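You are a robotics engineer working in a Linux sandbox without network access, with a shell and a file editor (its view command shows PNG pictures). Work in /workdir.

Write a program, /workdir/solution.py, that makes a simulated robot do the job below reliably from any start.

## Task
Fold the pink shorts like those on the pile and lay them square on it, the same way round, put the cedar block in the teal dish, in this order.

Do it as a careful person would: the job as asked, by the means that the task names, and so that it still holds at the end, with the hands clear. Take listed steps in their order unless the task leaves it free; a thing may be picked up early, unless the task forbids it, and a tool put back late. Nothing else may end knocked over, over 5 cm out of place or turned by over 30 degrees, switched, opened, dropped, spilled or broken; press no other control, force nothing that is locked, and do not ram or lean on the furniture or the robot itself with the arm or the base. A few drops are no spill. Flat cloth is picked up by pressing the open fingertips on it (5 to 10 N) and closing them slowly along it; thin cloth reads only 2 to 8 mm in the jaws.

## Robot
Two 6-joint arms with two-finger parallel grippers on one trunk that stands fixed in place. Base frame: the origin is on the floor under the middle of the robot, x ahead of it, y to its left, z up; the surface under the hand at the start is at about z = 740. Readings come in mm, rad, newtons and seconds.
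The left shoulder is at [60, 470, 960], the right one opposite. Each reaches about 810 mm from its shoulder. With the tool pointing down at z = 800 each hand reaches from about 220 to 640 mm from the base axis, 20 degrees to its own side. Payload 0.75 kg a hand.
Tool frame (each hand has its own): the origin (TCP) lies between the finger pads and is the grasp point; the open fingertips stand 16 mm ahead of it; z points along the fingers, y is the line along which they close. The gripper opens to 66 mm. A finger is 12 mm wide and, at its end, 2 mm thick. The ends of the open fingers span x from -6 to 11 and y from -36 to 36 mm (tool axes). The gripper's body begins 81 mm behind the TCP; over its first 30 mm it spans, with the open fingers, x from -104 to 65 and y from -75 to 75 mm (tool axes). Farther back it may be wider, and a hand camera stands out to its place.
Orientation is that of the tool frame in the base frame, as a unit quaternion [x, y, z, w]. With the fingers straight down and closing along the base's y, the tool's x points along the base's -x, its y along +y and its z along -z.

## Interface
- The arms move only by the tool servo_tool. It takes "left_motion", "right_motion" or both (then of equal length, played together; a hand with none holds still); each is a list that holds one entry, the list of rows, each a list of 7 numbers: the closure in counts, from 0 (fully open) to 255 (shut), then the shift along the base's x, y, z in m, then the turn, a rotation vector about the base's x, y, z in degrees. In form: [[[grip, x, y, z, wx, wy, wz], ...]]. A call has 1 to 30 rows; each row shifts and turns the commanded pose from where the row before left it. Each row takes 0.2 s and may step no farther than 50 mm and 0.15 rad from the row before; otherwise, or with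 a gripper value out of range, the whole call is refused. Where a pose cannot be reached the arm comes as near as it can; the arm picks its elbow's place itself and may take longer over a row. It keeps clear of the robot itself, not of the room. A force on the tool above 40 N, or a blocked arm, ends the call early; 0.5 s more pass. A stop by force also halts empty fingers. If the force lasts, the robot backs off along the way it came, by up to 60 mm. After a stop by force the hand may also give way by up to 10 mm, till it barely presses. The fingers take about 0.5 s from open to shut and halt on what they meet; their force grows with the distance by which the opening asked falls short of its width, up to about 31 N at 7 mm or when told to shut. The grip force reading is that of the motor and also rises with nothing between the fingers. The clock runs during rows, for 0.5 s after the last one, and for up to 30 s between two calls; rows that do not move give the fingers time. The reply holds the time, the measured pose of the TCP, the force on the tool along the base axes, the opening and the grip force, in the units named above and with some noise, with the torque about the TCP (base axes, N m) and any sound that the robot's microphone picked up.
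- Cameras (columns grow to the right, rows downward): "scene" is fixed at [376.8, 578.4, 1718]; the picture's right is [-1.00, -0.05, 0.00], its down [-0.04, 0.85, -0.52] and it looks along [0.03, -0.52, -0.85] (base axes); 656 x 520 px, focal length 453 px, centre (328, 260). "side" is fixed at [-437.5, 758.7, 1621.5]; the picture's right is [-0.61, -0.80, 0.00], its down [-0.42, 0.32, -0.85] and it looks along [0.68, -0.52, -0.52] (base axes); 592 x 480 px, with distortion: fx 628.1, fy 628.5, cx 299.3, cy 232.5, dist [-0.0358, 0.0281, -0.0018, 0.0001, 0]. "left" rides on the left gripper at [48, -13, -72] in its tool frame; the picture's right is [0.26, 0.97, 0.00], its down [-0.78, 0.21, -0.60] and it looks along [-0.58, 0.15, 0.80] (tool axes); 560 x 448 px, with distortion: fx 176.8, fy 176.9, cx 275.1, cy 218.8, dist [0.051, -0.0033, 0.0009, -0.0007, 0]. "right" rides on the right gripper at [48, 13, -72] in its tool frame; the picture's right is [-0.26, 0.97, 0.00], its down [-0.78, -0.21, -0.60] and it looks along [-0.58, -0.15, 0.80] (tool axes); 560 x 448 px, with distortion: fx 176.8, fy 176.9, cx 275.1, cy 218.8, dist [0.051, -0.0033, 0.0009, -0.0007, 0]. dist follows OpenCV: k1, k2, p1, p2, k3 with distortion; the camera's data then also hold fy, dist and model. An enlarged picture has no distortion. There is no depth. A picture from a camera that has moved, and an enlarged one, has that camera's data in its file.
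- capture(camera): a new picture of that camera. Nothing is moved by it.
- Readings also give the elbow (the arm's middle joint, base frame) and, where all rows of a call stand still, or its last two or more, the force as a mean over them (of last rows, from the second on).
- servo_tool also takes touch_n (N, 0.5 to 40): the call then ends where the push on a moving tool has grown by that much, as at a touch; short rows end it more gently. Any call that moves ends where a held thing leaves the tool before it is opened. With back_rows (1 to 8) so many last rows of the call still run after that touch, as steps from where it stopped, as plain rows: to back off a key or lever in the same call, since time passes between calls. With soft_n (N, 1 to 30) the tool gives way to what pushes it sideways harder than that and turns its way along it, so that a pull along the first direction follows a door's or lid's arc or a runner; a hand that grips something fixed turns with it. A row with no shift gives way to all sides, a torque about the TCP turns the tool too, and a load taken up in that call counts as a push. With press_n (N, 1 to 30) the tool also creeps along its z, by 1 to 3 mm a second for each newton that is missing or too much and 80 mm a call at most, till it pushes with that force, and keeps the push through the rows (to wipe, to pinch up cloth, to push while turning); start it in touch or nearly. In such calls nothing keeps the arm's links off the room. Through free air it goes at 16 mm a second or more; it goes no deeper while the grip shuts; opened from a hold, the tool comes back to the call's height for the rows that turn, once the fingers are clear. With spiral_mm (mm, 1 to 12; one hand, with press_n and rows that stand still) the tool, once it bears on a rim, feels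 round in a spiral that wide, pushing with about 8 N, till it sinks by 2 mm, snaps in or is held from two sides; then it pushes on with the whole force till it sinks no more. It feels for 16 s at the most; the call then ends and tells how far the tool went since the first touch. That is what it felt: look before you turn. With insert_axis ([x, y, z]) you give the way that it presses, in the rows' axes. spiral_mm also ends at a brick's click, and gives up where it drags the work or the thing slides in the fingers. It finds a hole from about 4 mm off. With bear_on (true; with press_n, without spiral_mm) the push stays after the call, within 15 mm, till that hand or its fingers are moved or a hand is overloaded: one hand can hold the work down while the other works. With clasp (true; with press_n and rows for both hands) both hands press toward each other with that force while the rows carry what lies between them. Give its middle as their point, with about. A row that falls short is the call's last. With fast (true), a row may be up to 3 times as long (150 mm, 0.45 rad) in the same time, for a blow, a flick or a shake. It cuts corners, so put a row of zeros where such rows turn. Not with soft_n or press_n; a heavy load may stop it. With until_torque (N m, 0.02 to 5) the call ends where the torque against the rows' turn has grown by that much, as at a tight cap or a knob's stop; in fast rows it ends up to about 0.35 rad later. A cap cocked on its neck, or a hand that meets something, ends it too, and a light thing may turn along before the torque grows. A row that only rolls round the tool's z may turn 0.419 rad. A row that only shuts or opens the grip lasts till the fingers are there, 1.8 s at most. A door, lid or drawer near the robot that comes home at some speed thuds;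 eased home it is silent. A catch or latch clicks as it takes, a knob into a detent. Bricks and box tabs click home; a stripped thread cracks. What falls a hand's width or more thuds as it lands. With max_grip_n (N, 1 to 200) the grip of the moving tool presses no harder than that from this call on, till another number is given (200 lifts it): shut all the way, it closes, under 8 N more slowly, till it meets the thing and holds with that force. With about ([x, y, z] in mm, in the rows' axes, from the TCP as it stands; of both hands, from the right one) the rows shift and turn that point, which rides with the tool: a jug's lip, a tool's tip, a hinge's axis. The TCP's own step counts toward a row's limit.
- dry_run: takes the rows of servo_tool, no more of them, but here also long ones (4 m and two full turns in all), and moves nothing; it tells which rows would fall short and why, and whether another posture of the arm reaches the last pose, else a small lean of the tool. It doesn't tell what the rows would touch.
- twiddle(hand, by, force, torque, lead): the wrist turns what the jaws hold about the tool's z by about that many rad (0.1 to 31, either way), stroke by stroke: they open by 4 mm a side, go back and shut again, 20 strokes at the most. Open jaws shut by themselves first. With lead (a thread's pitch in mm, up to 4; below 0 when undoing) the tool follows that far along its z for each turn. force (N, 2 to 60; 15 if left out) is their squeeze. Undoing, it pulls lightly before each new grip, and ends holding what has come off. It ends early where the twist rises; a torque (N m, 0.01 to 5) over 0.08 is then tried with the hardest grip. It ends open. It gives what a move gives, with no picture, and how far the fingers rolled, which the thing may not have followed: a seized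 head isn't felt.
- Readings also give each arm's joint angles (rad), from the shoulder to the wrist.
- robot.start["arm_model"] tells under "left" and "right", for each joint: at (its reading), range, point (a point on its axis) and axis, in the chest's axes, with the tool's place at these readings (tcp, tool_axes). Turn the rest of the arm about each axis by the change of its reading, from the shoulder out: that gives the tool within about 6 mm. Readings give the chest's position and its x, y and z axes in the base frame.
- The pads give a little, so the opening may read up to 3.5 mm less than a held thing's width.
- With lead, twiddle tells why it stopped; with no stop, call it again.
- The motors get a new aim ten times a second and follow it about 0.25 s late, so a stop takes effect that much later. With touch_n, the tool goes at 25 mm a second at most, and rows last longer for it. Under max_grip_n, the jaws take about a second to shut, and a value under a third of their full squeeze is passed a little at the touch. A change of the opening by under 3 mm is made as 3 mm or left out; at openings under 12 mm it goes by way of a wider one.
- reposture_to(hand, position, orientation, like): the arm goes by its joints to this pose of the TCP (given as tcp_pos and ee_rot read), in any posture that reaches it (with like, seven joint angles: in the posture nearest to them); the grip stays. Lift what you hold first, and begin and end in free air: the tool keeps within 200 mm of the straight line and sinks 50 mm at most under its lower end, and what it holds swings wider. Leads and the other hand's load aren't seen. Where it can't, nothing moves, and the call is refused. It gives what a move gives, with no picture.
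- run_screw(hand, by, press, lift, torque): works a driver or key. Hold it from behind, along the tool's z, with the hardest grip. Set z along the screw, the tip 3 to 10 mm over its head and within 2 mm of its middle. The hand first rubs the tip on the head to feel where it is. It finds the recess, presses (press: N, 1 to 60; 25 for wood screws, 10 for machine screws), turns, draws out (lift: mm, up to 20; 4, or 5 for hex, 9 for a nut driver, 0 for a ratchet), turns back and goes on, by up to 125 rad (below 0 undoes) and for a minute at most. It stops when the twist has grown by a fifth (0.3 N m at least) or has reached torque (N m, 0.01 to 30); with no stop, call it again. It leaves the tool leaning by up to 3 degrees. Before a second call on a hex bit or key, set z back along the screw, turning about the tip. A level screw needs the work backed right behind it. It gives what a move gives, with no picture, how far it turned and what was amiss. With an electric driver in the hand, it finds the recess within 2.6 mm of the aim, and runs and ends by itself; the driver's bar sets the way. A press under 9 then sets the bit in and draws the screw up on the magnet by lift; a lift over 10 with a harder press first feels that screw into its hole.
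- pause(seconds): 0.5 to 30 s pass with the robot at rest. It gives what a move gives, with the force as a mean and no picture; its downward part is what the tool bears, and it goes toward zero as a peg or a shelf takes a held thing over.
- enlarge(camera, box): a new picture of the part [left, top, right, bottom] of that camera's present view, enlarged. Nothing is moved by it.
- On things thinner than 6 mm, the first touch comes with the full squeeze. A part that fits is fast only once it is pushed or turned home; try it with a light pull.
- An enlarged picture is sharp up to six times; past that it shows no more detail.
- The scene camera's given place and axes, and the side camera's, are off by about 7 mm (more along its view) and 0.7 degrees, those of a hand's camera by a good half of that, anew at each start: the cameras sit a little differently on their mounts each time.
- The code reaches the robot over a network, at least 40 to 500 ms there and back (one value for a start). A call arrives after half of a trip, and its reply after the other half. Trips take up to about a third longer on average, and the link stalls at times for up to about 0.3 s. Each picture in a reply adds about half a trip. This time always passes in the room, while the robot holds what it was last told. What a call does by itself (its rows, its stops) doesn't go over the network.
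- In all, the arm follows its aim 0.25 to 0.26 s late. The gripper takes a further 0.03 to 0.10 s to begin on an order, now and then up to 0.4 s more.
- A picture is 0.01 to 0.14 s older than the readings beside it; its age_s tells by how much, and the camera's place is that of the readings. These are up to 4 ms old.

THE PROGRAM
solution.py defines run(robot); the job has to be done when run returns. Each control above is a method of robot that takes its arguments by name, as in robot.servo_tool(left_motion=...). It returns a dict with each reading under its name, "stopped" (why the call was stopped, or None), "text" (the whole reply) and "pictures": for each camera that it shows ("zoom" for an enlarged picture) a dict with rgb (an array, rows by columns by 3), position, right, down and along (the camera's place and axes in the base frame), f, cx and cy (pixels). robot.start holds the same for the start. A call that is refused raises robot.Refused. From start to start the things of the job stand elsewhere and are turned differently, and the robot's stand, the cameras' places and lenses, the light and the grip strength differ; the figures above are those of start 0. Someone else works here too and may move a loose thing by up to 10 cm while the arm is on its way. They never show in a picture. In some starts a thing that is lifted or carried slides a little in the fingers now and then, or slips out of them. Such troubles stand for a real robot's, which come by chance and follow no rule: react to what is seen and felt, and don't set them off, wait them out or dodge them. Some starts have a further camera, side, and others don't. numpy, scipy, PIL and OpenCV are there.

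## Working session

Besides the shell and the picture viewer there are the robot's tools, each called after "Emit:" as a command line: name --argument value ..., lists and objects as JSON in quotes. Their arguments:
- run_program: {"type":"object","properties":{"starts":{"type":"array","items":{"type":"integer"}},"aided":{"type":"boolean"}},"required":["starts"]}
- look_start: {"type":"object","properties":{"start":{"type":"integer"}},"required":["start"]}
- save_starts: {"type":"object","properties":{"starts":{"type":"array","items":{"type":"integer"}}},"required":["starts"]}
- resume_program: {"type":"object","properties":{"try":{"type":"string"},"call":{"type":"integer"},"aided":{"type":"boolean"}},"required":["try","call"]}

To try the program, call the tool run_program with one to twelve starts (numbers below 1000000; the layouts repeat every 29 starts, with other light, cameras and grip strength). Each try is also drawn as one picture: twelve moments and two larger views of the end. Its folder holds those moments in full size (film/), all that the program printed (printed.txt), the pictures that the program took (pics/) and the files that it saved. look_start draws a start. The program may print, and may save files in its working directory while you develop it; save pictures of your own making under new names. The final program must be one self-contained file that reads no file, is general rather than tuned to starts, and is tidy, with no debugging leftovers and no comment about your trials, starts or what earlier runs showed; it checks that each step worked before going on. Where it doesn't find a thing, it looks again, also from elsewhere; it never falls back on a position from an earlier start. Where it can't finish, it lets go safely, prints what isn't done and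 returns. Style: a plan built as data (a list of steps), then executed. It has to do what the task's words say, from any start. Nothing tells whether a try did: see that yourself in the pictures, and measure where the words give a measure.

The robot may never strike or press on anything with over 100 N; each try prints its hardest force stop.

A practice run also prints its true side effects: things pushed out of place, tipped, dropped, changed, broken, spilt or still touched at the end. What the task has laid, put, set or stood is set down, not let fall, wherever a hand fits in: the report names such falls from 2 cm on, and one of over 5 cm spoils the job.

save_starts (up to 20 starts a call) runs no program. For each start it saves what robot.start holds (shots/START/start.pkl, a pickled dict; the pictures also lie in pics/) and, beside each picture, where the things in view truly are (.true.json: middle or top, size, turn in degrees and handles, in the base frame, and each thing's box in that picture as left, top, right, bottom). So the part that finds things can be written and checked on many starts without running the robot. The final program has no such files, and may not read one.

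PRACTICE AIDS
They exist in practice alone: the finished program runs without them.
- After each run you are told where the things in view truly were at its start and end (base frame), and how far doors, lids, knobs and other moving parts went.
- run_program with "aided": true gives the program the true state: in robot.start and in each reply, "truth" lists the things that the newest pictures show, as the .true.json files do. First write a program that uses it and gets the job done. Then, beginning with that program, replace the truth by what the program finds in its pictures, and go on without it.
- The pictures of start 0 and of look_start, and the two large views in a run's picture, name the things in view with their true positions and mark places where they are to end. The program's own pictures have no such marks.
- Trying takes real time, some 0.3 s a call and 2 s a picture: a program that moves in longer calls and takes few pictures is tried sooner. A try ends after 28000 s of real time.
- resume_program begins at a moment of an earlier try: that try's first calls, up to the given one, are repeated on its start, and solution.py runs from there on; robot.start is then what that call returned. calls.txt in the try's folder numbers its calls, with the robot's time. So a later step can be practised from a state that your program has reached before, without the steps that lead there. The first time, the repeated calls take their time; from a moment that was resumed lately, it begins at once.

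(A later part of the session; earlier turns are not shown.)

View /workdir/dev/v.png

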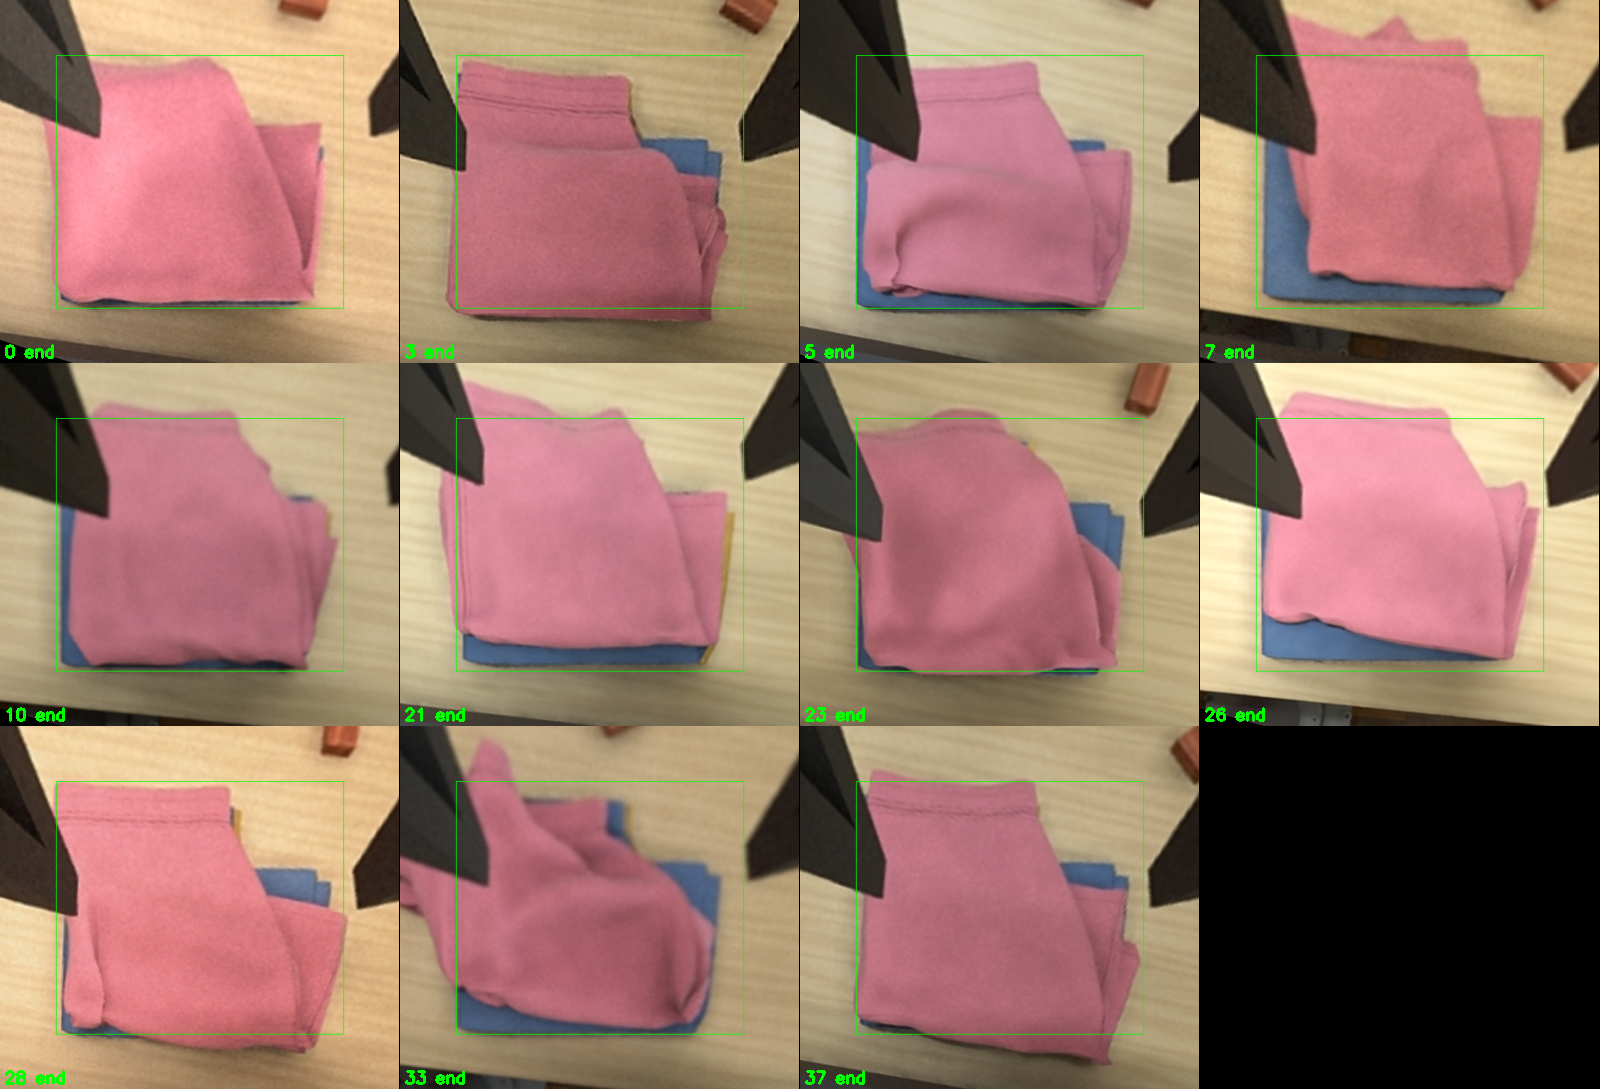

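```bash
cd /workdir; python3 dev/mv.py right 4 400 019 pressed,test 7 19 33 26; cat dev/harness.py; sed -n 1,60p runs/019_start7/log.txt | cut -c1-220 | sed -n 18,50p
```

```text
"""logging only"""
import os,sys,time,pickle,numpy as np,json
START=int(os.getcwd().split('start')[-1].split('_')[0])
LOG=open('log.txt','w'); T0=time.time(); truth={}; ST={}
def log(*a): LOG.write(' '.join(map(str,a))+'\n'); LOG.flush()
def I(a,n=0): return str((np.round(np.array(a,float),n) if n else np.round(np.array(a,float)).astype(int)).tolist()).replace(' ','')
class Wrap:
    def __init__(s,r): s._r=r; s.start=r.start; s.Refused=r.Refused; s.n=0; s.take(r.start)
    def take(s,r):
        for t in r.get('truth') or []: truth.setdefault(t['name'],{}).update(t)
    def __getattr__(s,k):
        f=getattr(s._r,k)
        def call(**kw):
            r=f(**kw); s.n+=1; s.take(r)
            if k=='servo_tool':
                a=ST['job'].arms; fr=sys._getframe(1)
                while fr.f_code.co_name in('move','grip','<genexpr>'): fr=fr.f_back
                o=[]
                for h in('left','right'):
                    if h+'_motion' in kw:
                        from scipy.spatial.transform import Rotation as R
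                        tip=np.array(r[h+'_tcp_pos'])+R.from_quat(r[h+'_ee_rot']).apply([0,0,16])
                        Q=R.from_quat(r[h+'_ee_rot']); o.append(f"{h[0]}{I(tip+a.offset[h])} e{I(tip-a.sent[h][0])} F{I(r[h+'_contact_force'])} w={r[h+'_grip_width']} g={r[h+'_grasp_force']} a{I((Q*a.sent[h][1].inv()).as_rotvec(degrees=True),1)} tilt={np.degrees(np.arcsin((Q*a.skew[h]).apply([0,1,0])[2])):.1f}")
                x=' | '.join(l[:200] for l in r['text'].split('\n') if ': [' not in l and not l.startswith(('t:','left_g','right_g','stopped','stops so')))
                log(s.n,f"{fr.f_code.co_name}:{fr.f_lineno} t={r['t']}",*o,('!! '+(r['stopped'] or '')[:80]+x) if r['stopped'] or x else '')
            return r
        return call
def install(m,robot):
    w=Wrap(robot); names={id(v):k for k,v in vars(m).items() if type(v).__name__=='Shape'}
    def note(kind,*a):
        if kind=='job': ST['job']=a[0]
        elif kind=='find':
            shape,pose,match,share,P=a; e=ST['job'].eyes.errors; n=names[id(shape)]; t=''
            tn={'PILE':'folded blue shorts','PACKET':'folded blue shorts','BLOCK':'cedar block','DISH':'teal dish'}.get(n)
            if tn and 'centre' in truth.get(tn,{}): t='err'+I([*(pose[:2]-truth[tn]['centre'][:2]),(pose[2]-truth[tn]['yaw']+45)%90-45],1)
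            log(' FIND',n,I(pose,1),t,round(float(match),2),round(float(share),2),*[p.camera[0]+I(p.error-e[p.camera],1)+'off'+I(p.true_place(ST['job'].arms.read(p.camera)[0])-ST['job'].arms.read(p.camera)[0]) for p in P if p.camera in('left','right')])
        elif kind=='snap':
            for c in ('scene',)+(('right',) if a[0] in('end','test','failed','test2','hang2') else ()): w.capture(camera=c)
            t=truth.get('pink shorts')
            if t:
                log(' SNAP',a[0],w.n,I(t['own_corners']),I(t['neck']),t['top_z'])
                b=truth.get('folded blue shorts')
                if a[0] in('end','hang2','laid2','final') and b:
                    F=m.Frame(*b['centre'][:2],b['yaw']+90); P=np.array(t['own_corners']+[t['neck']]); q=F.local(P)+[139,-158.5]
                    log(' RESULT',a[0],'HR,HL,WL,WR,S',I(np.c_[q,P[:,2]-772]),t['top_z']-772,'pile',I(b['centre'][:2]),b['yaw']+90)
            pickle.dump((ST['job'].eyes.errors,truth,ST['job'].pile),open('state.pkl','wb')) if 0 else None
            json.dump(dict(errors={k:v.tolist() for k,v in ST['job'].eyes.errors.items()},truth=truth,pile=ST['job'].pile and [ST['job'].pile.x,ST['job'].pile.y,ST['job'].pile.yaw]),open('state.json','w'))
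        elif kind=='truth':
            w.capture(camera='scene'); t=truth['pink shorts']; return np.array(t['own_corners']+[t['neck']])
        elif kind=='step':
            log('STEP',a[0],f'W={time.time()-T0:.0f}')
            if a[0]=='join_legs':
                j=ST['job']; t=truth.get('pink shorts')
                log(' CAL',I(j.shorts,1),t and I(j.shorts[:2]-t['neck'][:2]),*[k+I(v,1) for k,v in j.eyes.errors.items()],I(list(j.arms.offset.values())))
            if a[0]=='fetch_pile': note('snap','halved')
        else: log(' '+kind,*[I(x,1) if not isinstance(x,str) else x for x in a])
    m.note=note; m.print=lambda *a:(log('PRINT',*a),print(*a))
    return w
STEP halve W=144
20 halve:530 t=22.5 l[570,145,889] e[-5,3,-3] F[-9,8,2] w=65.9 g=0.1 a[0.2,0.7,-0.3] tilt=0.1 r[292,16,871] e[-1,-3,-1] F[-10,-18,-1] w=65.9 g=0.1 a[-0.2,-0.3,0.1] tilt=-0.2 
 FIND JOINED [720.8,85.4,5.2,41.0,10.7,-3.5,-3.7]  0.9 0.86 l[-1.1,0.3,-1.1,-1.9,2.5,1.4]off[-2,-5,7] r[-0.5,1.1,-1.0,-1.9,-2.0,-7.4]off[-4,6,12]
 slit 43.3 1.0
 gap 0.0 [304.7,45.7,742.0] [640.1,77.9,742.0]
25 press:397 t=28.3 l[636,81,757] e[-4,6,-4] F[-14,12,5] w=65.9 g=0.0 a[0.3,0.7,-0.1] tilt=0.2 r[305,40,758] e[0,-3,4] F[-3,-5,3] w=65.9 g=0.1 a[0.1,0.1,0.3] tilt=0.1 
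26 press:400 t=29.6 l[646,73,749] e[2,2,9] F[-12,12,13] w=65.9 g=0.1 a[-0.5,-0.7,-0.1] tilt=-0.4 r[306,43,743] e[1,-2,11] F[-7,-16,13] w=65.9 g=0.1 a[0.7,-0.2,0.2] tilt=0.7 
 SNAP pressed 27 [[237,-231,742],[184,302,741],[677,279,745],[713,-113,749]] [701,81,742] 756.0
28 shut:404 t=32.7 l[646,70,749] e[2,0,9] F[-13,12,10] w=4.3 g=29.1 a[-0.5,-0.8,-0.4] tilt=-0.4 r[308,45,743] e[3,1,11] F[-6,-12,10] w=2.9 g=32.8 a[1.1,-0.8,-0.2] tilt=1.0 
29 halve:556 t=34.5 l[640,80,781] e[-7,2,-23] F[18,-16,-8] w=4.2 g=30.2 a[0.8,1.4,-0.5] tilt=0.6 r[309,40,831] e[-1,-5,-19] F[1,1,-6] w=2.9 g=32.6 a[-2.1,0.8,-0.3] tilt=-0.0 
 n: retreat [ 9 42];
 SNAP test 35 [[220,-171,754],[197,305,745],[686,244,745],[703,-77,749]] [688,95,802] 846.0
36 halve:564 t=40.7 l[563,-86,964] e[-6,-3,-10] F[-11,16,1] w=4.2 g=30.0 a[1.0,0.4,-0.6] tilt=-48.0 r[260,-195,1038] e[5,5,0] F[7,12,1] w=2.8 g=32.7 a[0.2,0.5,-0.1] tilt=-19.7 
 SNAP hang 37 [[175,-215,801],[255,83,742],[640,-86,803],[597,-121,798]] [606,-46,972] 1051.0
38 halve:570 t=44.6 l[593,195,759] e[-2,-8,5] F[2,-2,3] w=4.3 g=29.7 a[-1.3,-0.2,-0.9] tilt=-5.1 r[256,169,751] e[1,-9,-3] F[-7,-15,4] w=2.8 g=33.4 a[-0.9,-0.3,-0.7] tilt=29.1 
39 halve:571 t=50.3 l[594,202,755] e[-2,-1,1] F[-2,0,3] w=36.3 g=0.1 a[-0.5,0.1,-0.6] tilt=-4.4 r[255,173,753] e[0,-5,-1] F[-4,-10,3] w=35.8 g=0.2 a[-0.0,-0.2,-0.4] tilt=29.9 
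40 halve:572 t=51.8 l[590,207,847] e[-6,4,-17] F[0,0,-5] w=36.3 g=0.1 a[0.9,1.4,-0.6] tilt=-3.2 r[254,172,838] e[-1,-6,-26] F[-1,1,-6] w=35.8 g=0.0 a[-1.7,0.6,-0.0] tilt=30.4 
STEP see_halved W=483
41 see_halved:580 t=55.5 l[372,229,1054] e[2,-1,-6] F[-2,2,-7] w=65.9 g=0.1 a[0.8,0.6,-0.0] tilt=0.8 r[351,-398,1081] e[1,2,1] F[-1,0,-6] w=63.8 g=0.0 a[0.8,1.1,-0.1] tilt=0.8 
 FIND HALVED [683.6,233.0,-0.9,16.1,-35.5]  0.79 0.63 l[-0.1,0.5,0.1,-0.0,-0.3,1.9]off[0,-4,3]
STEP fetch_pile W=494
 SNAP halved 45 [[192,-81,746],[281,113,741],[695,79,743],[654,43,751]] [638,237,758] 779.0
46 see_pile:587 t=59.1 r[353,-457,1084] e[3,3,4] F[10,0,5] w=63.8 g=0.0 a[1.0,0.7,-0.1] tilt=1.0 
 FIND PILE [370.5,-444.8,4.8] err[3.5,-1.8,-1.2] 0.92 1.0 r[-0.6,-0.3,0.3,-1.7,2.5,-3.2]off[1,2,11]
 goal [392.0,-250.0]
 n: shove [ 370.5 -444.8    4.8] way [10.8 97.4  1.1] u -28;
50 shove:613 t=64.4 r[355,-615,752] e[-2,4,1] F[5,-4,-4] w=0.6 g=0.1 a[1.6,0.3,-0.3] tilt=29.6 
51 shove:616 t=66.3 r[368,-518,748] e[-3,-2,0] F[9,-6,-6] w=0.3 g=0.1 a[1.5,0.6,-0.6] tilt=29.5 
52 shove:618 t=68.0 r[371,-544,893] e[-2,4,-5] F[0,0,-6] w=0.6 g=0.1 a[2.2,1.1,-0.1] tilt=30.3 
53 see_pile:587 t=69.9 r[371,-345,1082] e[0,3,2] F[-8,-3,-6] w=65.9 g=0.2 a[1.2,0.4,0.3] tilt=1.2 
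 FIND PILE [375.3,-362.6,6.0] err[4.3,-1.6,-1.0] 0.93 0.99 r[-0.5,-0.2,0.4,-1.6,2.7,-2.8]off[2,2,11]
 n: shove [ 375.3 -362.6    6. ] way [ 16.7 112.6   1. ] u -39;
57 shove:613 t=75.2 r[354,-537,755] e[0,1,4] F[5,-2,0] w=0.0 g=25.6 a[1.1,0.1,-0.1] tilt=29.1 
```

View /workdir/dev/v.png

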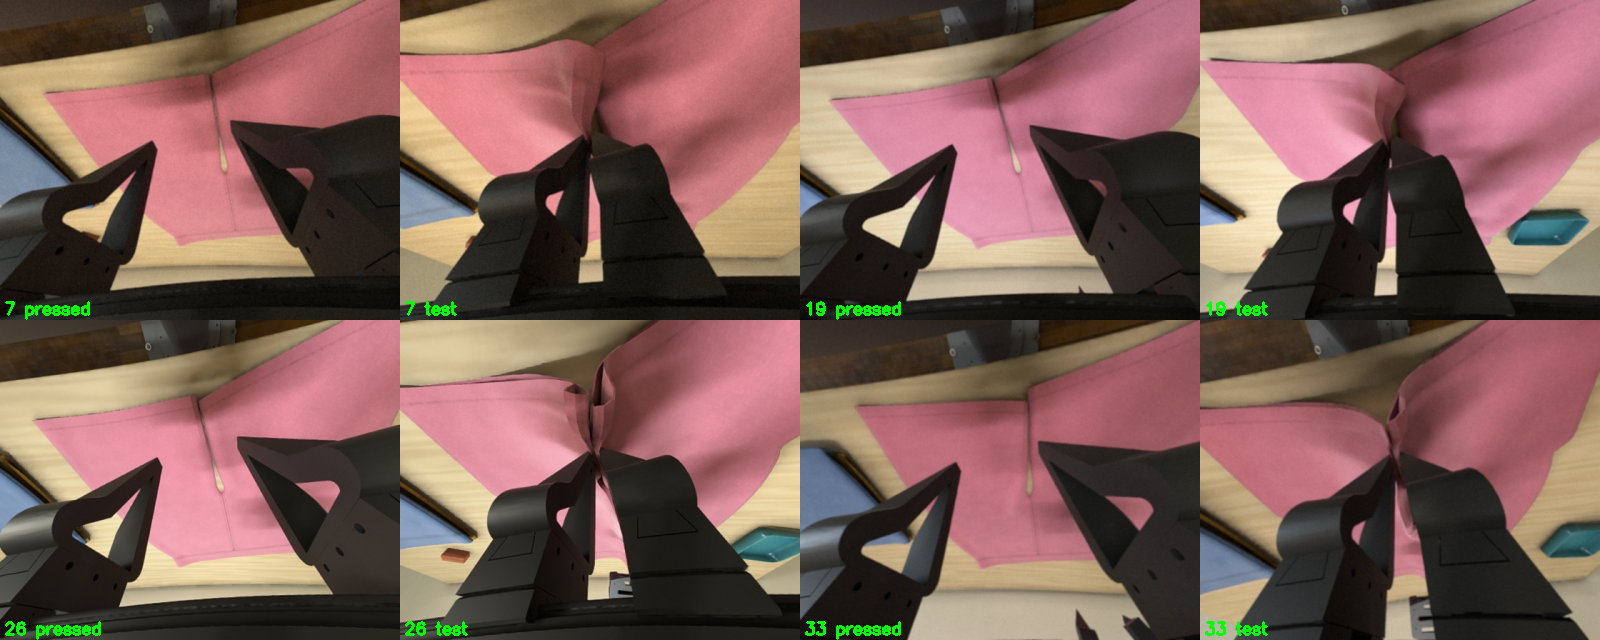

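```bash
cd /workdir; python3 dev/mv.py right 4 400 019 test2,hang2 0 3 5 21 23 28 33 37; cp dev/v.png dev/v1.png; ls runs/019_start3/pics | head -60 | tr '\n' ' '; for s in 0 3 5 21 23 28 33 37 26 10; do echo $s; grep -E "RESULT|SNAP (pressed2|test2)" runs/019_start$s/log.txt | cut -c1-150; done
```

```text
000_left.json 000_left.png 000_right.json 000_right.png 000_scene.json 000_scene.png 000_side.json 000_side.png 002_left.json 002_left.png 003_right.json 003_right.png 004_scene.json 004_scene.png 005_side.json 005_side.png 006_left.json 006_left.png 007_scene.json 007_scene.png 008_side.json 008_side.png 015_scene.json 015_scene.png 023_left.json 023_left.png 024_right.json 024_right.png 025_scene.json 025_scene.png 026_side.json 026_side.png 030_scene.json 030_scene.png 034_left.json 034_left.png 035_right.json 035_right.png 036_scene.json 036_scene.png 037_side.json 037_side.png 038_scene.json 038_scene.png 039_right.json 039_right.png 041_scene.json 041_scene.png 048_left.json 048_left.png 049_scene.json 049_scene.png 050_side.json 050_side.png 051_scene.json 051_scene.png 053_right.json 053_right.png 054_scene.json 054_scene.png 0
 SNAP pressed2 69 [[222,-82,758],[193,-69,741],[664,31,742],[686,45,755]] [665,228,743] 770.0
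 SNAP test2 73 [[244,-79,755],[211,-66,742],[643,29,743],[658,43,762]] [645,225,747] 819.0
 RESULT hang2 HR,HL,WL,WR,S [[202,-295,133],[216,-291,98],[246,-188,21],[283,-167,19],[287,-15,33]] 301.0 pile [373,-265] 8.0
 RESULT laid2 HR,HL,WL,WR,S [[165,-306,3],[208,-295,13],[224,-186,1],[276,-176,9],[265,0,3]] 52.0 pile [373,-265] 8.0
 RESULT end HR,HL,WL,WR,S [[165,-306,2],[207,-295,13],[224,-186,1],[276,-176,9],[265,0,3]] 52.0 pile [373,-265] 8.0
 RESULT final HR,HL,WL,WR,S [[163,-307,2],[205,-297,13],[223,-188,1],[275,-178,9],[267,-2,2]] 52.0 pile [329,-412] -2.0
3
 SNAP pressed2 69 [[210,-66,774],[192,-60,742],[666,29,741],[687,38,757]] [673,225,746] 774.0
 SNAP test2 73 [[229,-64,772],[208,-61,742],[635,23,742],[650,30,762]] [647,216,749] 820.0
 RESULT hang2 HR,HL,WL,WR,S [[160,-281,139],[206,-295,103],[243,-201,31],[272,-186,28],[298,-32,38]] 308.0 pile [397,-266] 5.0
 RESULT laid2 HR,HL,WL,WR,S [[108,-299,1],[149,-296,11],[225,-199,2],[257,-197,13],[272,-16,6]] 51.0 pile [397,-266] 5.0
 RESULT end HR,HL,WL,WR,S [[109,-299,1],[150,-296,10],[225,-199,2],[257,-197,14],[273,-16,6]] 53.0 pile [396,-266] 5.0
 RESULT final HR,HL,WL,WR,S [[109,-301,1],[151,-298,11],[224,-200,2],[256,-198,14],[271,-17,6]] 52.0 pile [367,-418] 1.0
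5
 SNAP pressed2 69 [[197,-65,758],[197,-71,742],[625,67,741],[675,24,755]] [673,212,747] 769.0
 SNAP test2 73 [[219,-59,760],[217,-69,742],[616,63,741],[648,14,763]] [661,201,751] 817.0
 RESULT hang2 HR,HL,WL,WR,S [[194,-276,104],[220,-290,96],[240,-201,27],[285,-208,41],[282,-25,27]] 304.0 pile [369,-267] 11.0
 RESULT laid2 HR,HL,WL,WR,S [[170,-301,1],[184,-306,14],[238,-205,1],[279,-207,10],[263,-21,6]] 59.0 pile [369,-267] 11.0
 RESULT end HR,HL,WL,WR,S [[169,-301,1],[183,-306,13],[238,-205,1],[279,-207,10],[263,-21,6]] 60.0 pile [369,-267] 11.0
 RESULT final HR,HL,WL,WR,S [[168,-302,1],[182,-307,13],[238,-207,1],[279,-207,10],[264,-22,6]] 60.0 pile [338,-419] 4.0
21
 SNAP pressed2 69 [[199,-104,753],[179,-72,741],[652,-12,741],[680,-5,752]] [672,182,746] 768.0
 SNAP test2 73 [[215,-97,750],[184,-58,741],[639,-13,742],[654,-10,761]] [659,177,752] 809.0
 RESULT hang2 HR,HL,WL,WR,S [[233,-287,102],[195,-35,1],[265,-49,1],[292,-184,26],[350,-33,47]] 296.0 pile [382,-285] 7.0
 RESULT laid2 HR,HL,WL,WR,S [[195,-306,4],[195,-35,1],[262,-49,1],[296,-191,-12],[307,-8,29]] 51.0 pile [382,-285] 7.0
 RESULT end HR,HL,WL,WR,S [[195,-306,3],[195,-35,1],[262,-49,1],[297,-193,-15],[309,-10,24]] 52.0 pile [382,-285] 7.0
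 RESULT final HR,HL,WL,WR,S [[193,-313,3],[194,-42,1],[261,-55,1],[296,-199,-15],[308,-15,25]] 51.0 pile [360,-456] 9.0
23
 SNAP pressed2 76 [[188,-76,761],[152,-41,749],[635,-46,742],[669,-14,752]] [669,148,741] 770.0
 SNAP test2 81 [[208,-73,756],[164,-29,748],[625,-36,743],[651,-5,756]] [656,158,742] 813.0
 RESULT hang2 HR,HL,WL,WR,S [[172,-257,136],[173,-118,1],[270,-93,1],[304,-167,21],[289,-7,50]] 304.0 pile [400,-272] 7.0
 RESULT laid2 HR,HL,WL,WR,S [[113,-262,1],[173,-118,1],[270,-103,1],[292,-161,-7],[248,1,1]] 54.0 pile [400,-272] 7.0
 RESULT end HR,HL,WL,WR,S [[112,-263,1],[172,-118,1],[270,-103,1],[295,-166,-11],[247,1,-2]] 54.0 pile [400,-272] 7.0
 RESULT final HR,HL,WL,WR,S [[112,-264,1],[172,-119,1],[269,-104,1],[295,-167,-11],[247,0,-1]] 54.0 pile [386,-541] -2.0
28
 SNAP pressed2 76 [[196,-57,756],[204,-59,742],[676,42,742],[670,32,763]] [668,225,754] 769.0
 SNAP test2 80 [[219,-54,756],[231,-69,742],[644,37,744],[632,26,764]] [645,218,757] 817.0
 RESULT hang2 HR,HL,WL,WR,S [[199,-279,117],[220,-301,129],[253,-169,8],[280,-169,33],[345,-46,58]] 299.0 pile [400,-265] 7.0
 RESULT laid2 HR,HL,WL,WR,S [[143,-306,2],[142,-324,4],[251,-175,1],[281,-188,12],[282,4,13]] 45.0 pile [400,-265] 7.0
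 RESULT end HR,HL,WL,WR,S [[143,-306,2],[143,-323,2],[251,-175,1],[282,-187,11],[282,5,12]] 43.0 pile [400,-265] 7.0
 RESULT final HR,HL,WL,WR,S [[142,-310,1],[142,-327,2],[250,-177,1],[280,-189,11],[280,3,12]] 42.0 pile [408,-476] 1.0
33
 SNAP pressed2 69 [[207,-72,770],[192,-62,741],[658,46,741],[683,36,756]] [666,230,753] 770.0
 SNAP test2 73 [[223,-62,771],[208,-69,741],[646,57,741],[664,48,761]] [643,240,757] 810.0
 RESULT hang2 HR,HL,WL,WR,S [[147,-193,146],[143,57,-31],[260,23,-26],[270,-170,17],[366,-97,65]] 307.0 pile [400,-265] 7.0
 RESULT laid2 HR,HL,WL,WR,S [[87,-260,1],[144,53,-31],[253,25,-31],[260,-170,14],[291,-42,62]] 69.0 pile [400,-265] 7.0
 RESULT end HR,HL,WL,WR,S [[87,-260,1],[144,53,-31],[252,25,-31],[260,-170,13],[300,-42,50]] 65.0 pile [400,-265] 7.0
 RESULT final HR,HL,WL,WR,S [[86,-262,1],[145,56,-31],[277,136,-27],[261,-174,13],[304,-25,25]] 57.0 pile [414,-407] 4.0
37
 SNAP pressed2 76 [[217,-71,742],[177,-51,743],[608,77,741],[670,40,753]] [660,224,748] 769.0
 SNAP test2 80 [[233,-73,742],[197,-52,743],[586,71,741],[628,28,761]] [630,212,754] 818.0
 RESULT hang2 HR,HL,WL,WR,S [[206,-315,141],[225,-304,106],[210,-181,43],[273,-187,40],[314,-62,47]] 310.0 pile [379,-273] 9.0
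 RESULT laid2 HR,HL,WL,WR,S [[92,-313,2],[164,-294,14],[227,-189,1],[282,-195,4],[285,-18,16]] 50.0 pile [379,-274] 9.0
 RESULT end HR,HL,WL,WR,S [[92,-313,2],[164,-294,14],[228,-190,1],[282,-196,4],[285,-16,9]] 41.0 pile [379,-274] 9.0
 RESULT final HR,HL,WL,WR,S [[93,-314,1],[163,-296,14],[228,-191,1],[280,-198,6],[285,-16,9]] 48.0 pile [335,-496] -6.0
26
 SNAP pressed2 76 [[204,-91,753],[184,-63,741],[652,41,741],[670,43,751]] [647,233,747] 767.0
 SNAP test2 81 [[239,-92,753],[219,-68,742],[625,29,742],[638,31,756]] [633,222,748] 819.0
 RESULT hang2 HR,HL,WL,WR,S [[213,-300,122],[239,-298,105],[261,-211,35],[288,-204,35],[343,-61,41]] 309.0 pile [399,-269] 6.0
 RESULT laid2 HR,HL,WL,WR,S [[171,-315,2],[201,-295,11],[240,-218,2],[290,-221,-15],[304,-34,-14]] 54.0 pile [398,-269] 6.0
 RESULT end HR,HL,WL,WR,S [[172,-315,2],[204,-296,9],[240,-218,2],[291,-221,-18],[302,-35,-18]] 40.0 pile [398,-269] 6.0
 RESULT final HR,HL,WL,WR,S [[172,-321,-1],[205,-301,5],[240,-227,2],[288,-229,-24],[309,-46,-24]] 39.0 pile [412,-484] 3.0
10
 SNAP pressed2 76 [[216,-72,783],[204,-47,774],[643,6,741],[677,48,751]] [657,196,742] 784.0
 SNAP test2 81 [[247,-72,778],[236,-50,772],[622,-5,741],[650,33,754]] [644,186,741] 818.0
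 RESULT hang2 HR,HL,WL,WR,S [[211,-284,138],[231,-278,94],[244,-234,45],[302,-193,31],[319,-71,39]] 311.0 pile [399,-250] 6.0
 RESULT laid2 HR,HL,WL,WR,S [[147,-317,3],[174,-293,2],[225,-239,1],[297,-206,-12],[286,-64,-7]] 52.0 pile [399,-250] 6.0
 RESULT end HR,HL,WL,WR,S [[146,-317,1],[174,-292,2],[225,-239,1],[297,-205,-14],[285,-64,-8]] 46.0 pile [399,-250] 6.0
 RESULT final HR,HL,WL,WR,S [[149,-324,-1],[177,-299,1],[226,-244,0],[297,-211,-19],[288,-70,-10]] 45.0 pile [399,-548] 8.0
```

View /workdir/dev/v.png

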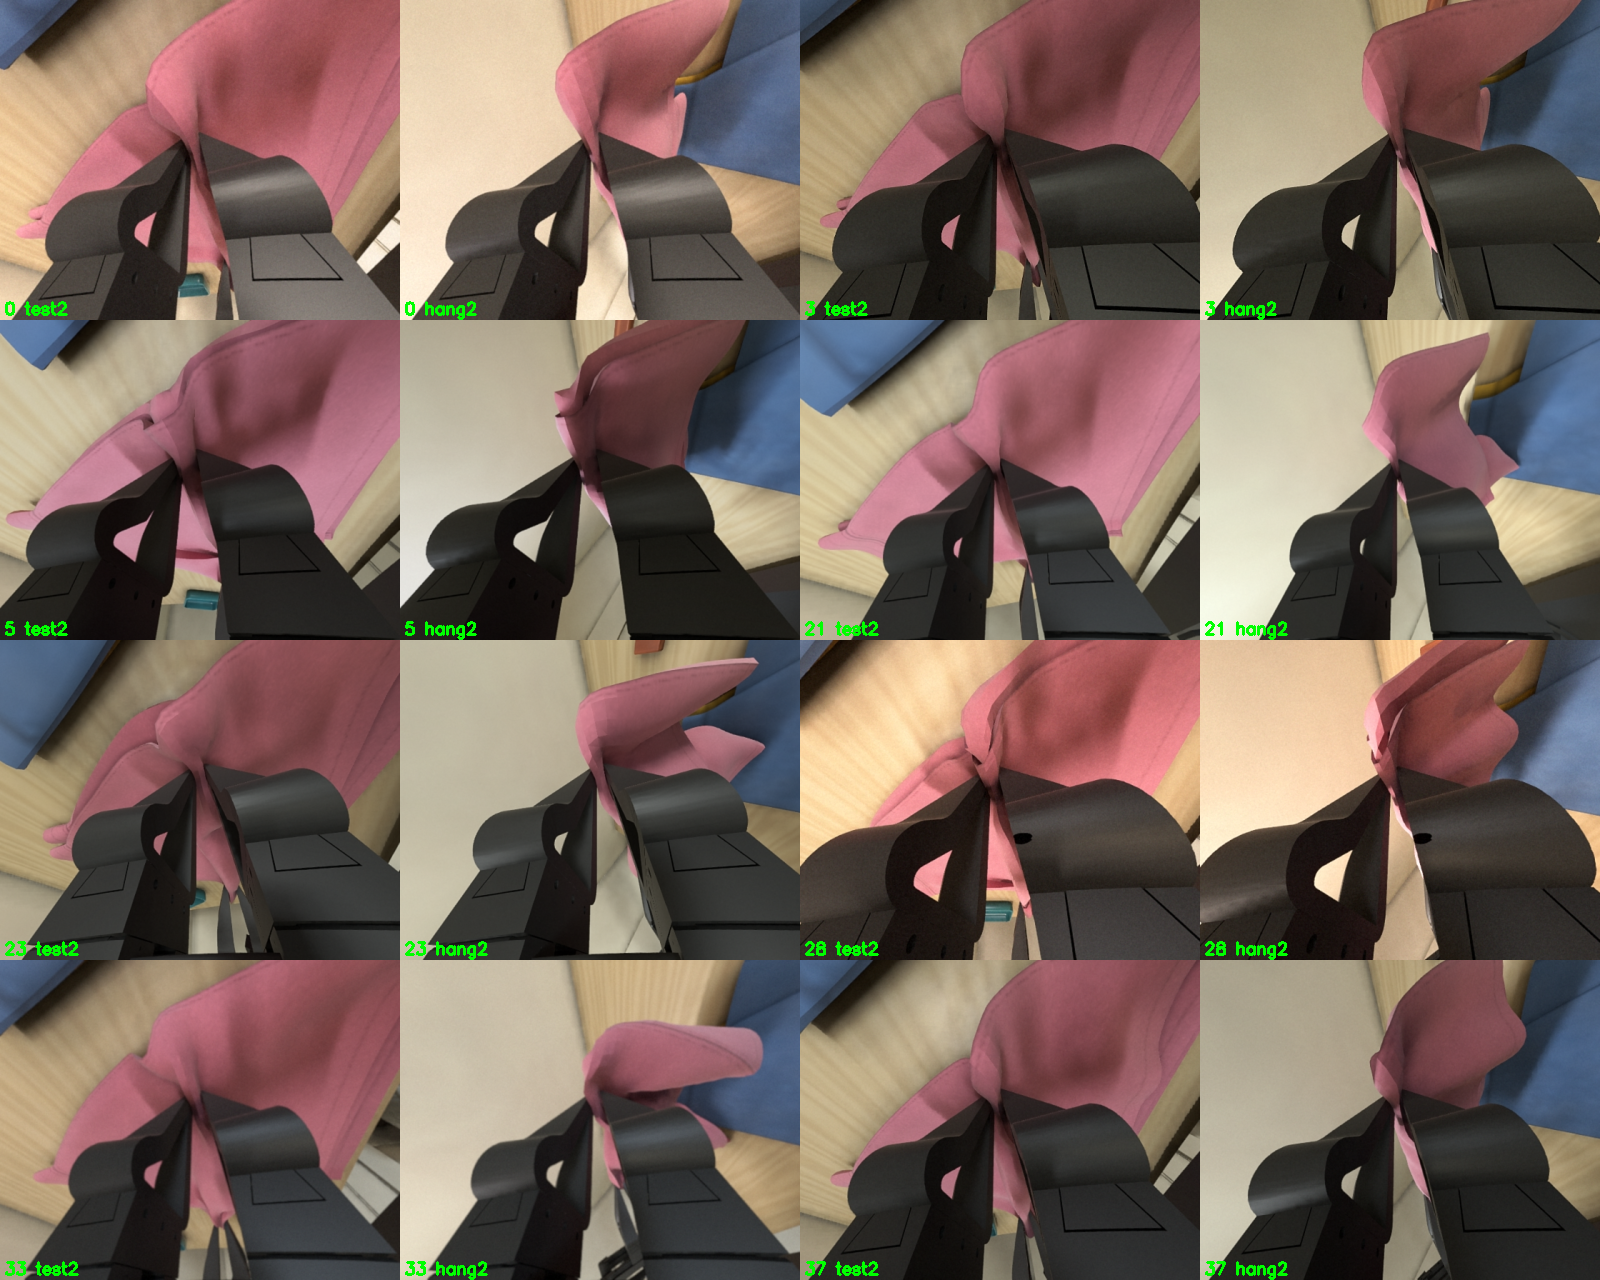

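```bash
cd /workdir; for s in 0 3 5 21 23 28 33 37 26 10 7 19; do echo "== $s"; grep -B3 -A4 "SNAP pressed2" runs/019_start$s/log.txt | grep -E "press:400|shut" | cut -c1-250; done; grep -h "^T " runs/018_start*/log.txt | cut -c1-600 | head -3
```

```text
== 0
68 press:400 t=72.4 l[406,160,752] e[-2,-3,14] F[-10,6,19] w=64.0 g=0.1 a[-1.4,0.7,-0.3] tilt=-0.5 r[390,-15,746] e[1,-1,14] F[-8,-13,20] w=65.7 g=0.5 a[0.8,-0.2,0.7] tilt=-0.2 
70 shut:404 t=79.7 l[410,158,752] e[2,-5,14] F[-2,1,14] w=8.8 g=8.9 a[-1.4,0.3,0.0] tilt=-0.1 r[393,-11,747] e[3,3,15] F[2,5,16] w=8.4 g=8.3 a[1.7,-0.7,0.4] tilt=-0.5 
== 3
68 press:400 t=97.5 l[408,169,752] e[0,0,13] F[-9,7,18] w=65.3 g=0.0 a[-1.3,1.0,0.1] tilt=-0.9 r[389,-13,743] e[0,1,11] F[-1,-1,14] w=66.0 g=0.1 a[0.9,0.5,0.1] tilt=0.6 
70 shut:404 t=102.1 l[411,168,752] e[4,-2,13] F[-4,2,12] w=6.2 g=28.5 a[-1.5,0.4,0.3] tilt=-0.3 r[392,-12,744] e[3,2,12] F[-7,-10,10] w=6.2 g=27.7 a[1.3,0.2,-0.0] tilt=0.3 
== 5
68 press:400 t=102.0 l[397,164,752] e[-3,-5,14] F[-9,6,23] w=64.6 g=0.9 a[-1.6,1.3,0.4] tilt=-1.3 r[395,-5,743] e[1,-1,11] F[-11,-15,17] w=66.1 g=0.0 a[0.5,0.2,0.5] tilt=0.2 
70 shut:404 t=106.6 l[400,162,752] e[1,-7,14] F[-1,2,17] w=14.1 g=9.0 a[-1.8,0.1,-0.5] tilt=-0.1 r[394,1,743] e[-1,5,11] F[2,3,12] w=14.4 g=11.8 a[1.4,0.1,0.4] tilt=0.1 
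== 21
68 press:400 t=88.6 l[420,148,752] e[5,3,14] F[-9,7,21] w=64.7 g=0.0 a[-1.9,-0.2,0.2] tilt=0.4 r[395,-32,746] e[2,5,14] F[-2,-2,12] w=65.5 g=0.0 a[0.6,1.5,0.5] tilt=1.5 
70 shut:404 t=91.2 l[423,145,752] e[8,0,14] F[1,1,16] w=8.8 g=15.9 a[-1.9,-0.6,0.4] tilt=0.8 r[400,-34,745] e[7,3,13] F[8,7,12] w=8.1 g=30.5 a[0.8,1.0,0.3] tilt=1.1 
== 23
75 press:400 t=126.8 l[411,140,754] e[0,0,16] F[-11,8,21] w=65.9 g=0.1 a[-0.8,1.1,-0.2] tilt=-0.9 r[367,-32,745] e[0,-1,13] F[-6,-10,19] w=66.0 g=0.3 a[0.4,-0.7,0.4] tilt=-0.6 
77 shut:404 t=131.6 l[416,137,755] e[5,-2,16] F[-1,1,3] w=31.9 g=1.7 a[-1.1,0.5,0.1] tilt=-0.3 r[362,-25,745] e[-6,6,13] F[-3,-2,3] w=31.3 g=1.2 a[1.1,-0.6,1.1] tilt=-0.3 !! stopped in row 4 (left hand): the held thing left the tool; the commanded po
78 shut:406 t=134.2 l[416,137,756] e[0,-1,1] F[1,-1,2] w=7.5 g=15.1 a[0.0,0.1,0.3] tilt=-0.4 r[360,-24,745] e[-1,1,0] F[3,5,1] w=8.5 g=17.3 a[0.0,-0.0,-0.0] tilt=-0.3 
== 28
75 press:400 t=79.9 l[401,171,750] e[-3,-3,11] F[-9,6,16] w=64.0 g=0.0 a[-0.7,0.7,-1.1] tilt=-0.6 r[378,-3,742] e[-4,1,10] F[-9,-12,15] w=65.5 g=0.6 a[0.4,1.0,0.4] tilt=1.0 
77 shut:404 t=82.1 l[409,171,751] e[5,-3,12] F[-2,0,11] w=8.6 g=22.7 a[-1.1,0.2,-0.1] tilt=-0.1 r[380,0,742] e[-2,4,10] F[-8,-12,12] w=7.4 g=16.9 a[1.0,0.7,0.7] tilt=0.8 
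== 33
68 press:400 t=76.3 l[410,166,749] e[1,0,10] F[-9,5,14] w=65.3 g=0.1 a[-1.4,-0.1,-0.8] tilt=0.2 r[392,-18,744] e[1,0,12] F[-7,-11,16] w=66.0 g=0.2 a[0.7,-0.6,0.6] tilt=-0.6 
70 shut:404 t=80.6 l[416,166,750] e[8,0,11] F[2,0,10] w=5.8 g=20.5 a[-1.7,-0.1,0.6] tilt=0.2 r[389,-12,743] e[-2,5,11] F[-6,-7,11] w=9.4 g=13.5 a[1.2,-0.7,0.7] tilt=-0.6 
== 37
75 press:400 t=95.4 l[401,166,750] e[-3,1,11] F[-9,6,18] w=64.0 g=0.4 a[-0.9,1.5,0.2] tilt=-1.5 r[386,-19,741] e[0,-5,9] F[-10,-13,14] w=65.8 g=0.0 a[0.3,0.9,0.1] tilt=0.9 
77 shut:404 t=101.5 l[402,162,750] e[-1,-3,11] F[-1,1,13] w=7.9 g=14.5 a[-1.3,0.7,-0.7] tilt=-0.7 r[389,-15,742] e[3,-1,10] F[3,4,11] w=10.1 g=12.2 a[1.0,0.6,-0.1] tilt=0.6 
== 26
75 press:400 t=89.1 l[397,171,748] e[-3,-2,10] F[-10,5,15] w=65.0 g=0.0 a[-0.8,0.4,-1.6] tilt=-0.3 r[387,2,746] e[0,2,14] F[-6,-8,16] w=65.5 g=0.0 a[0.8,0.5,-0.0] tilt=0.6 
77 shut:404 t=92.6 l[401,170,749] e[1,-3,11] F[-3,2,4] w=23.4 g=1.5 a[-1.4,0.6,-0.2] tilt=-0.5 r[393,2,747] e[5,2,15] F[-2,-4,3] w=23.2 g=3.1 a[1.3,0.2,-0.2] tilt=0.3 !! stopped in row 5 (right hand): the held thing left the tool; the commanded pose 
78 shut:406 t=98.2 l[402,169,751] e[0,-1,1] F[2,0,2] w=9.1 g=27.0 a[-0.2,0.1,0.2] tilt=-0.6 r[391,5,749] e[-2,3,3] F[0,0,2] w=7.5 g=12.5 a[0.2,-0.2,0.3] tilt=0.1 
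== 10
75 press:400 t=94.7 l[392,155,753] e[-3,-4,15] F[-9,6,20] w=63.9 g=0.1 a[-1.3,1.2,-0.6] tilt=-1.2 r[388,-11,745] e[-3,1,13] F[-10,-12,16] w=66.0 g=0.0 a[1.1,0.2,0.1] tilt=0.2 
77 shut:404 t=97.7 l[396,153,754] e[1,-6,15] F[-2,1,3] w=31.8 g=2.1 a[-1.7,1.0,0.0] tilt=-1.0 r[389,-8,745] e[-1,4,13] F[3,6,3] w=33.0 g=1.4 a[1.5,-0.2,0.1] tilt=-0.2 !! stopped in row 4 (left hand): the held thing left the tool; the commanded pose i
78 shut:406 t=99.9 l[396,152,755] e[0,-1,1] F[0,0,2] w=9.9 g=12.5 a[-0.2,-0.0,-0.1] tilt=-0.9 r[390,-7,748] e[1,1,3] F[3,6,2] w=9.0 g=12.7 a[0.3,-0.2,-0.0] tilt=-0.3 
== 7
75 press:400 t=97.8 l[387,158,748] e[-2,-2,9] F[-7,5,16] w=65.8 g=0.1 a[-1.1,1.2,-0.2] tilt=-1.2 r[387,2,748] e[3,-1,16] F[-10,-14,18] w=65.9 g=0.1 a[0.9,0.9,0.5] tilt=0.9 
77 shut:404 t=102.9 l[390,157,748] e[1,-3,9] F[-5,2,10] w=8.1 g=14.4 a[-1.2,0.7,-0.1] tilt=-0.7 r[386,9,748] e[2,6,16] F[-2,-2,13] w=11.8 g=11.9 a[1.4,0.4,0.8] tilt=0.4 
== 19
76 press:400 t=90.9 l[427,164,751] e[-4,-3,12] F[-6,3,6] w=63.8 g=0.2 a[-0.8,1.9,-0.4] tilt=-1.9 r[420,18,753] e[-1,11,21] F[7,11,17] w=65.5 g=0.2 a[1.0,1.1,1.3] tilt=-8.9 
78 shut:404 t=92.9 l[429,163,750] e[-2,-4,12] F[-2,1,3] w=0.0 g=22.6 a[-0.9,1.7,-0.1] tilt=-1.7 r[414,21,748] e[-7,14,16] F[-6,-4,11] w=0.0 g=23.4 a[1.0,1.3,1.1] tilt=-8.7 
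T {'back': 14, 'rho': 170, 'edge': 0, 'yaw': 90, 'yaw2': 90, 'roll2': 0, 'tilt': 0, 'open': 66, 'rows': 8, 'force': 14, 'depth': 10, 'mid': 180, 'inward': 110, 'roll': 45, 'seed': 0, 'bias': -4, 'taut': 4, 'lay_step': 44, 'outer': 240, 'phi': 0, 'reach': 0, 'last': 30, 'pitch': 45, 'taut2': 0}
T {'back': 14, 'rho': 170, 'edge': 1, 'yaw': 0, 'yaw2': 0, 'roll2': 25, 'tilt': 4, 'open': 50, 'rows': 5, 'force': 28, 'depth': 10, 'mid': 180, 'inward': 110, 'roll': 45, 'seed': 0, 'bias': -4, 'taut': 4, 'lay_step': 44, 'outer': 240, 'phi': 0, 'reach': 0, 'last': 30, 'pitch': 45, 'taut2': 0}
T {'back': 14, 'rho': 170, 'edge': 1, 'yaw': 40, 'yaw2': 70, 'roll2': 10, 'tilt': 4, 'open': 62, 'rows': 5, 'force': 28, 'depth': 10, 'mid': 180, 'inward': 110, 'roll': 45, 'seed': 0, 'bias': -4, 'taut': 4, 'lay_step': 44, 'outer': 240, 'phi': 0, 'reach': 0, 'last': 30, 'pitch': 45, 'taut2': 0}
```

```bash
cd /workdir; cat runs/019_start33/calls.txt | sed -n 66,76p | cut -c1-400; ls runs/019_start33 runs/019_start33/film
```

```text
66 71.6 s capture
67 74.7 s servo_tool
68 76.3 s servo_tool
69 76.4 s capture
70 80.6 s servo_tool
71 81.8 s servo_tool
72 81.9 s capture
73 82.0 s capture
74 84.4 s servo_tool
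75 87.2 s servo_tool
76 87.2 s capture
runs/019_start33:
calls.txt
film
film.png
log.txt
pics
printed.txt
solution.py
state.json

runs/019_start33/film:
00_0s.png
01_14s.png
02_27s.png
03_46s.png
04_59s.png
05_76s.png
06_87s.png
07_98s.png
08_116s.png
09_147s.png
10_163s.png
11_173s.png
```

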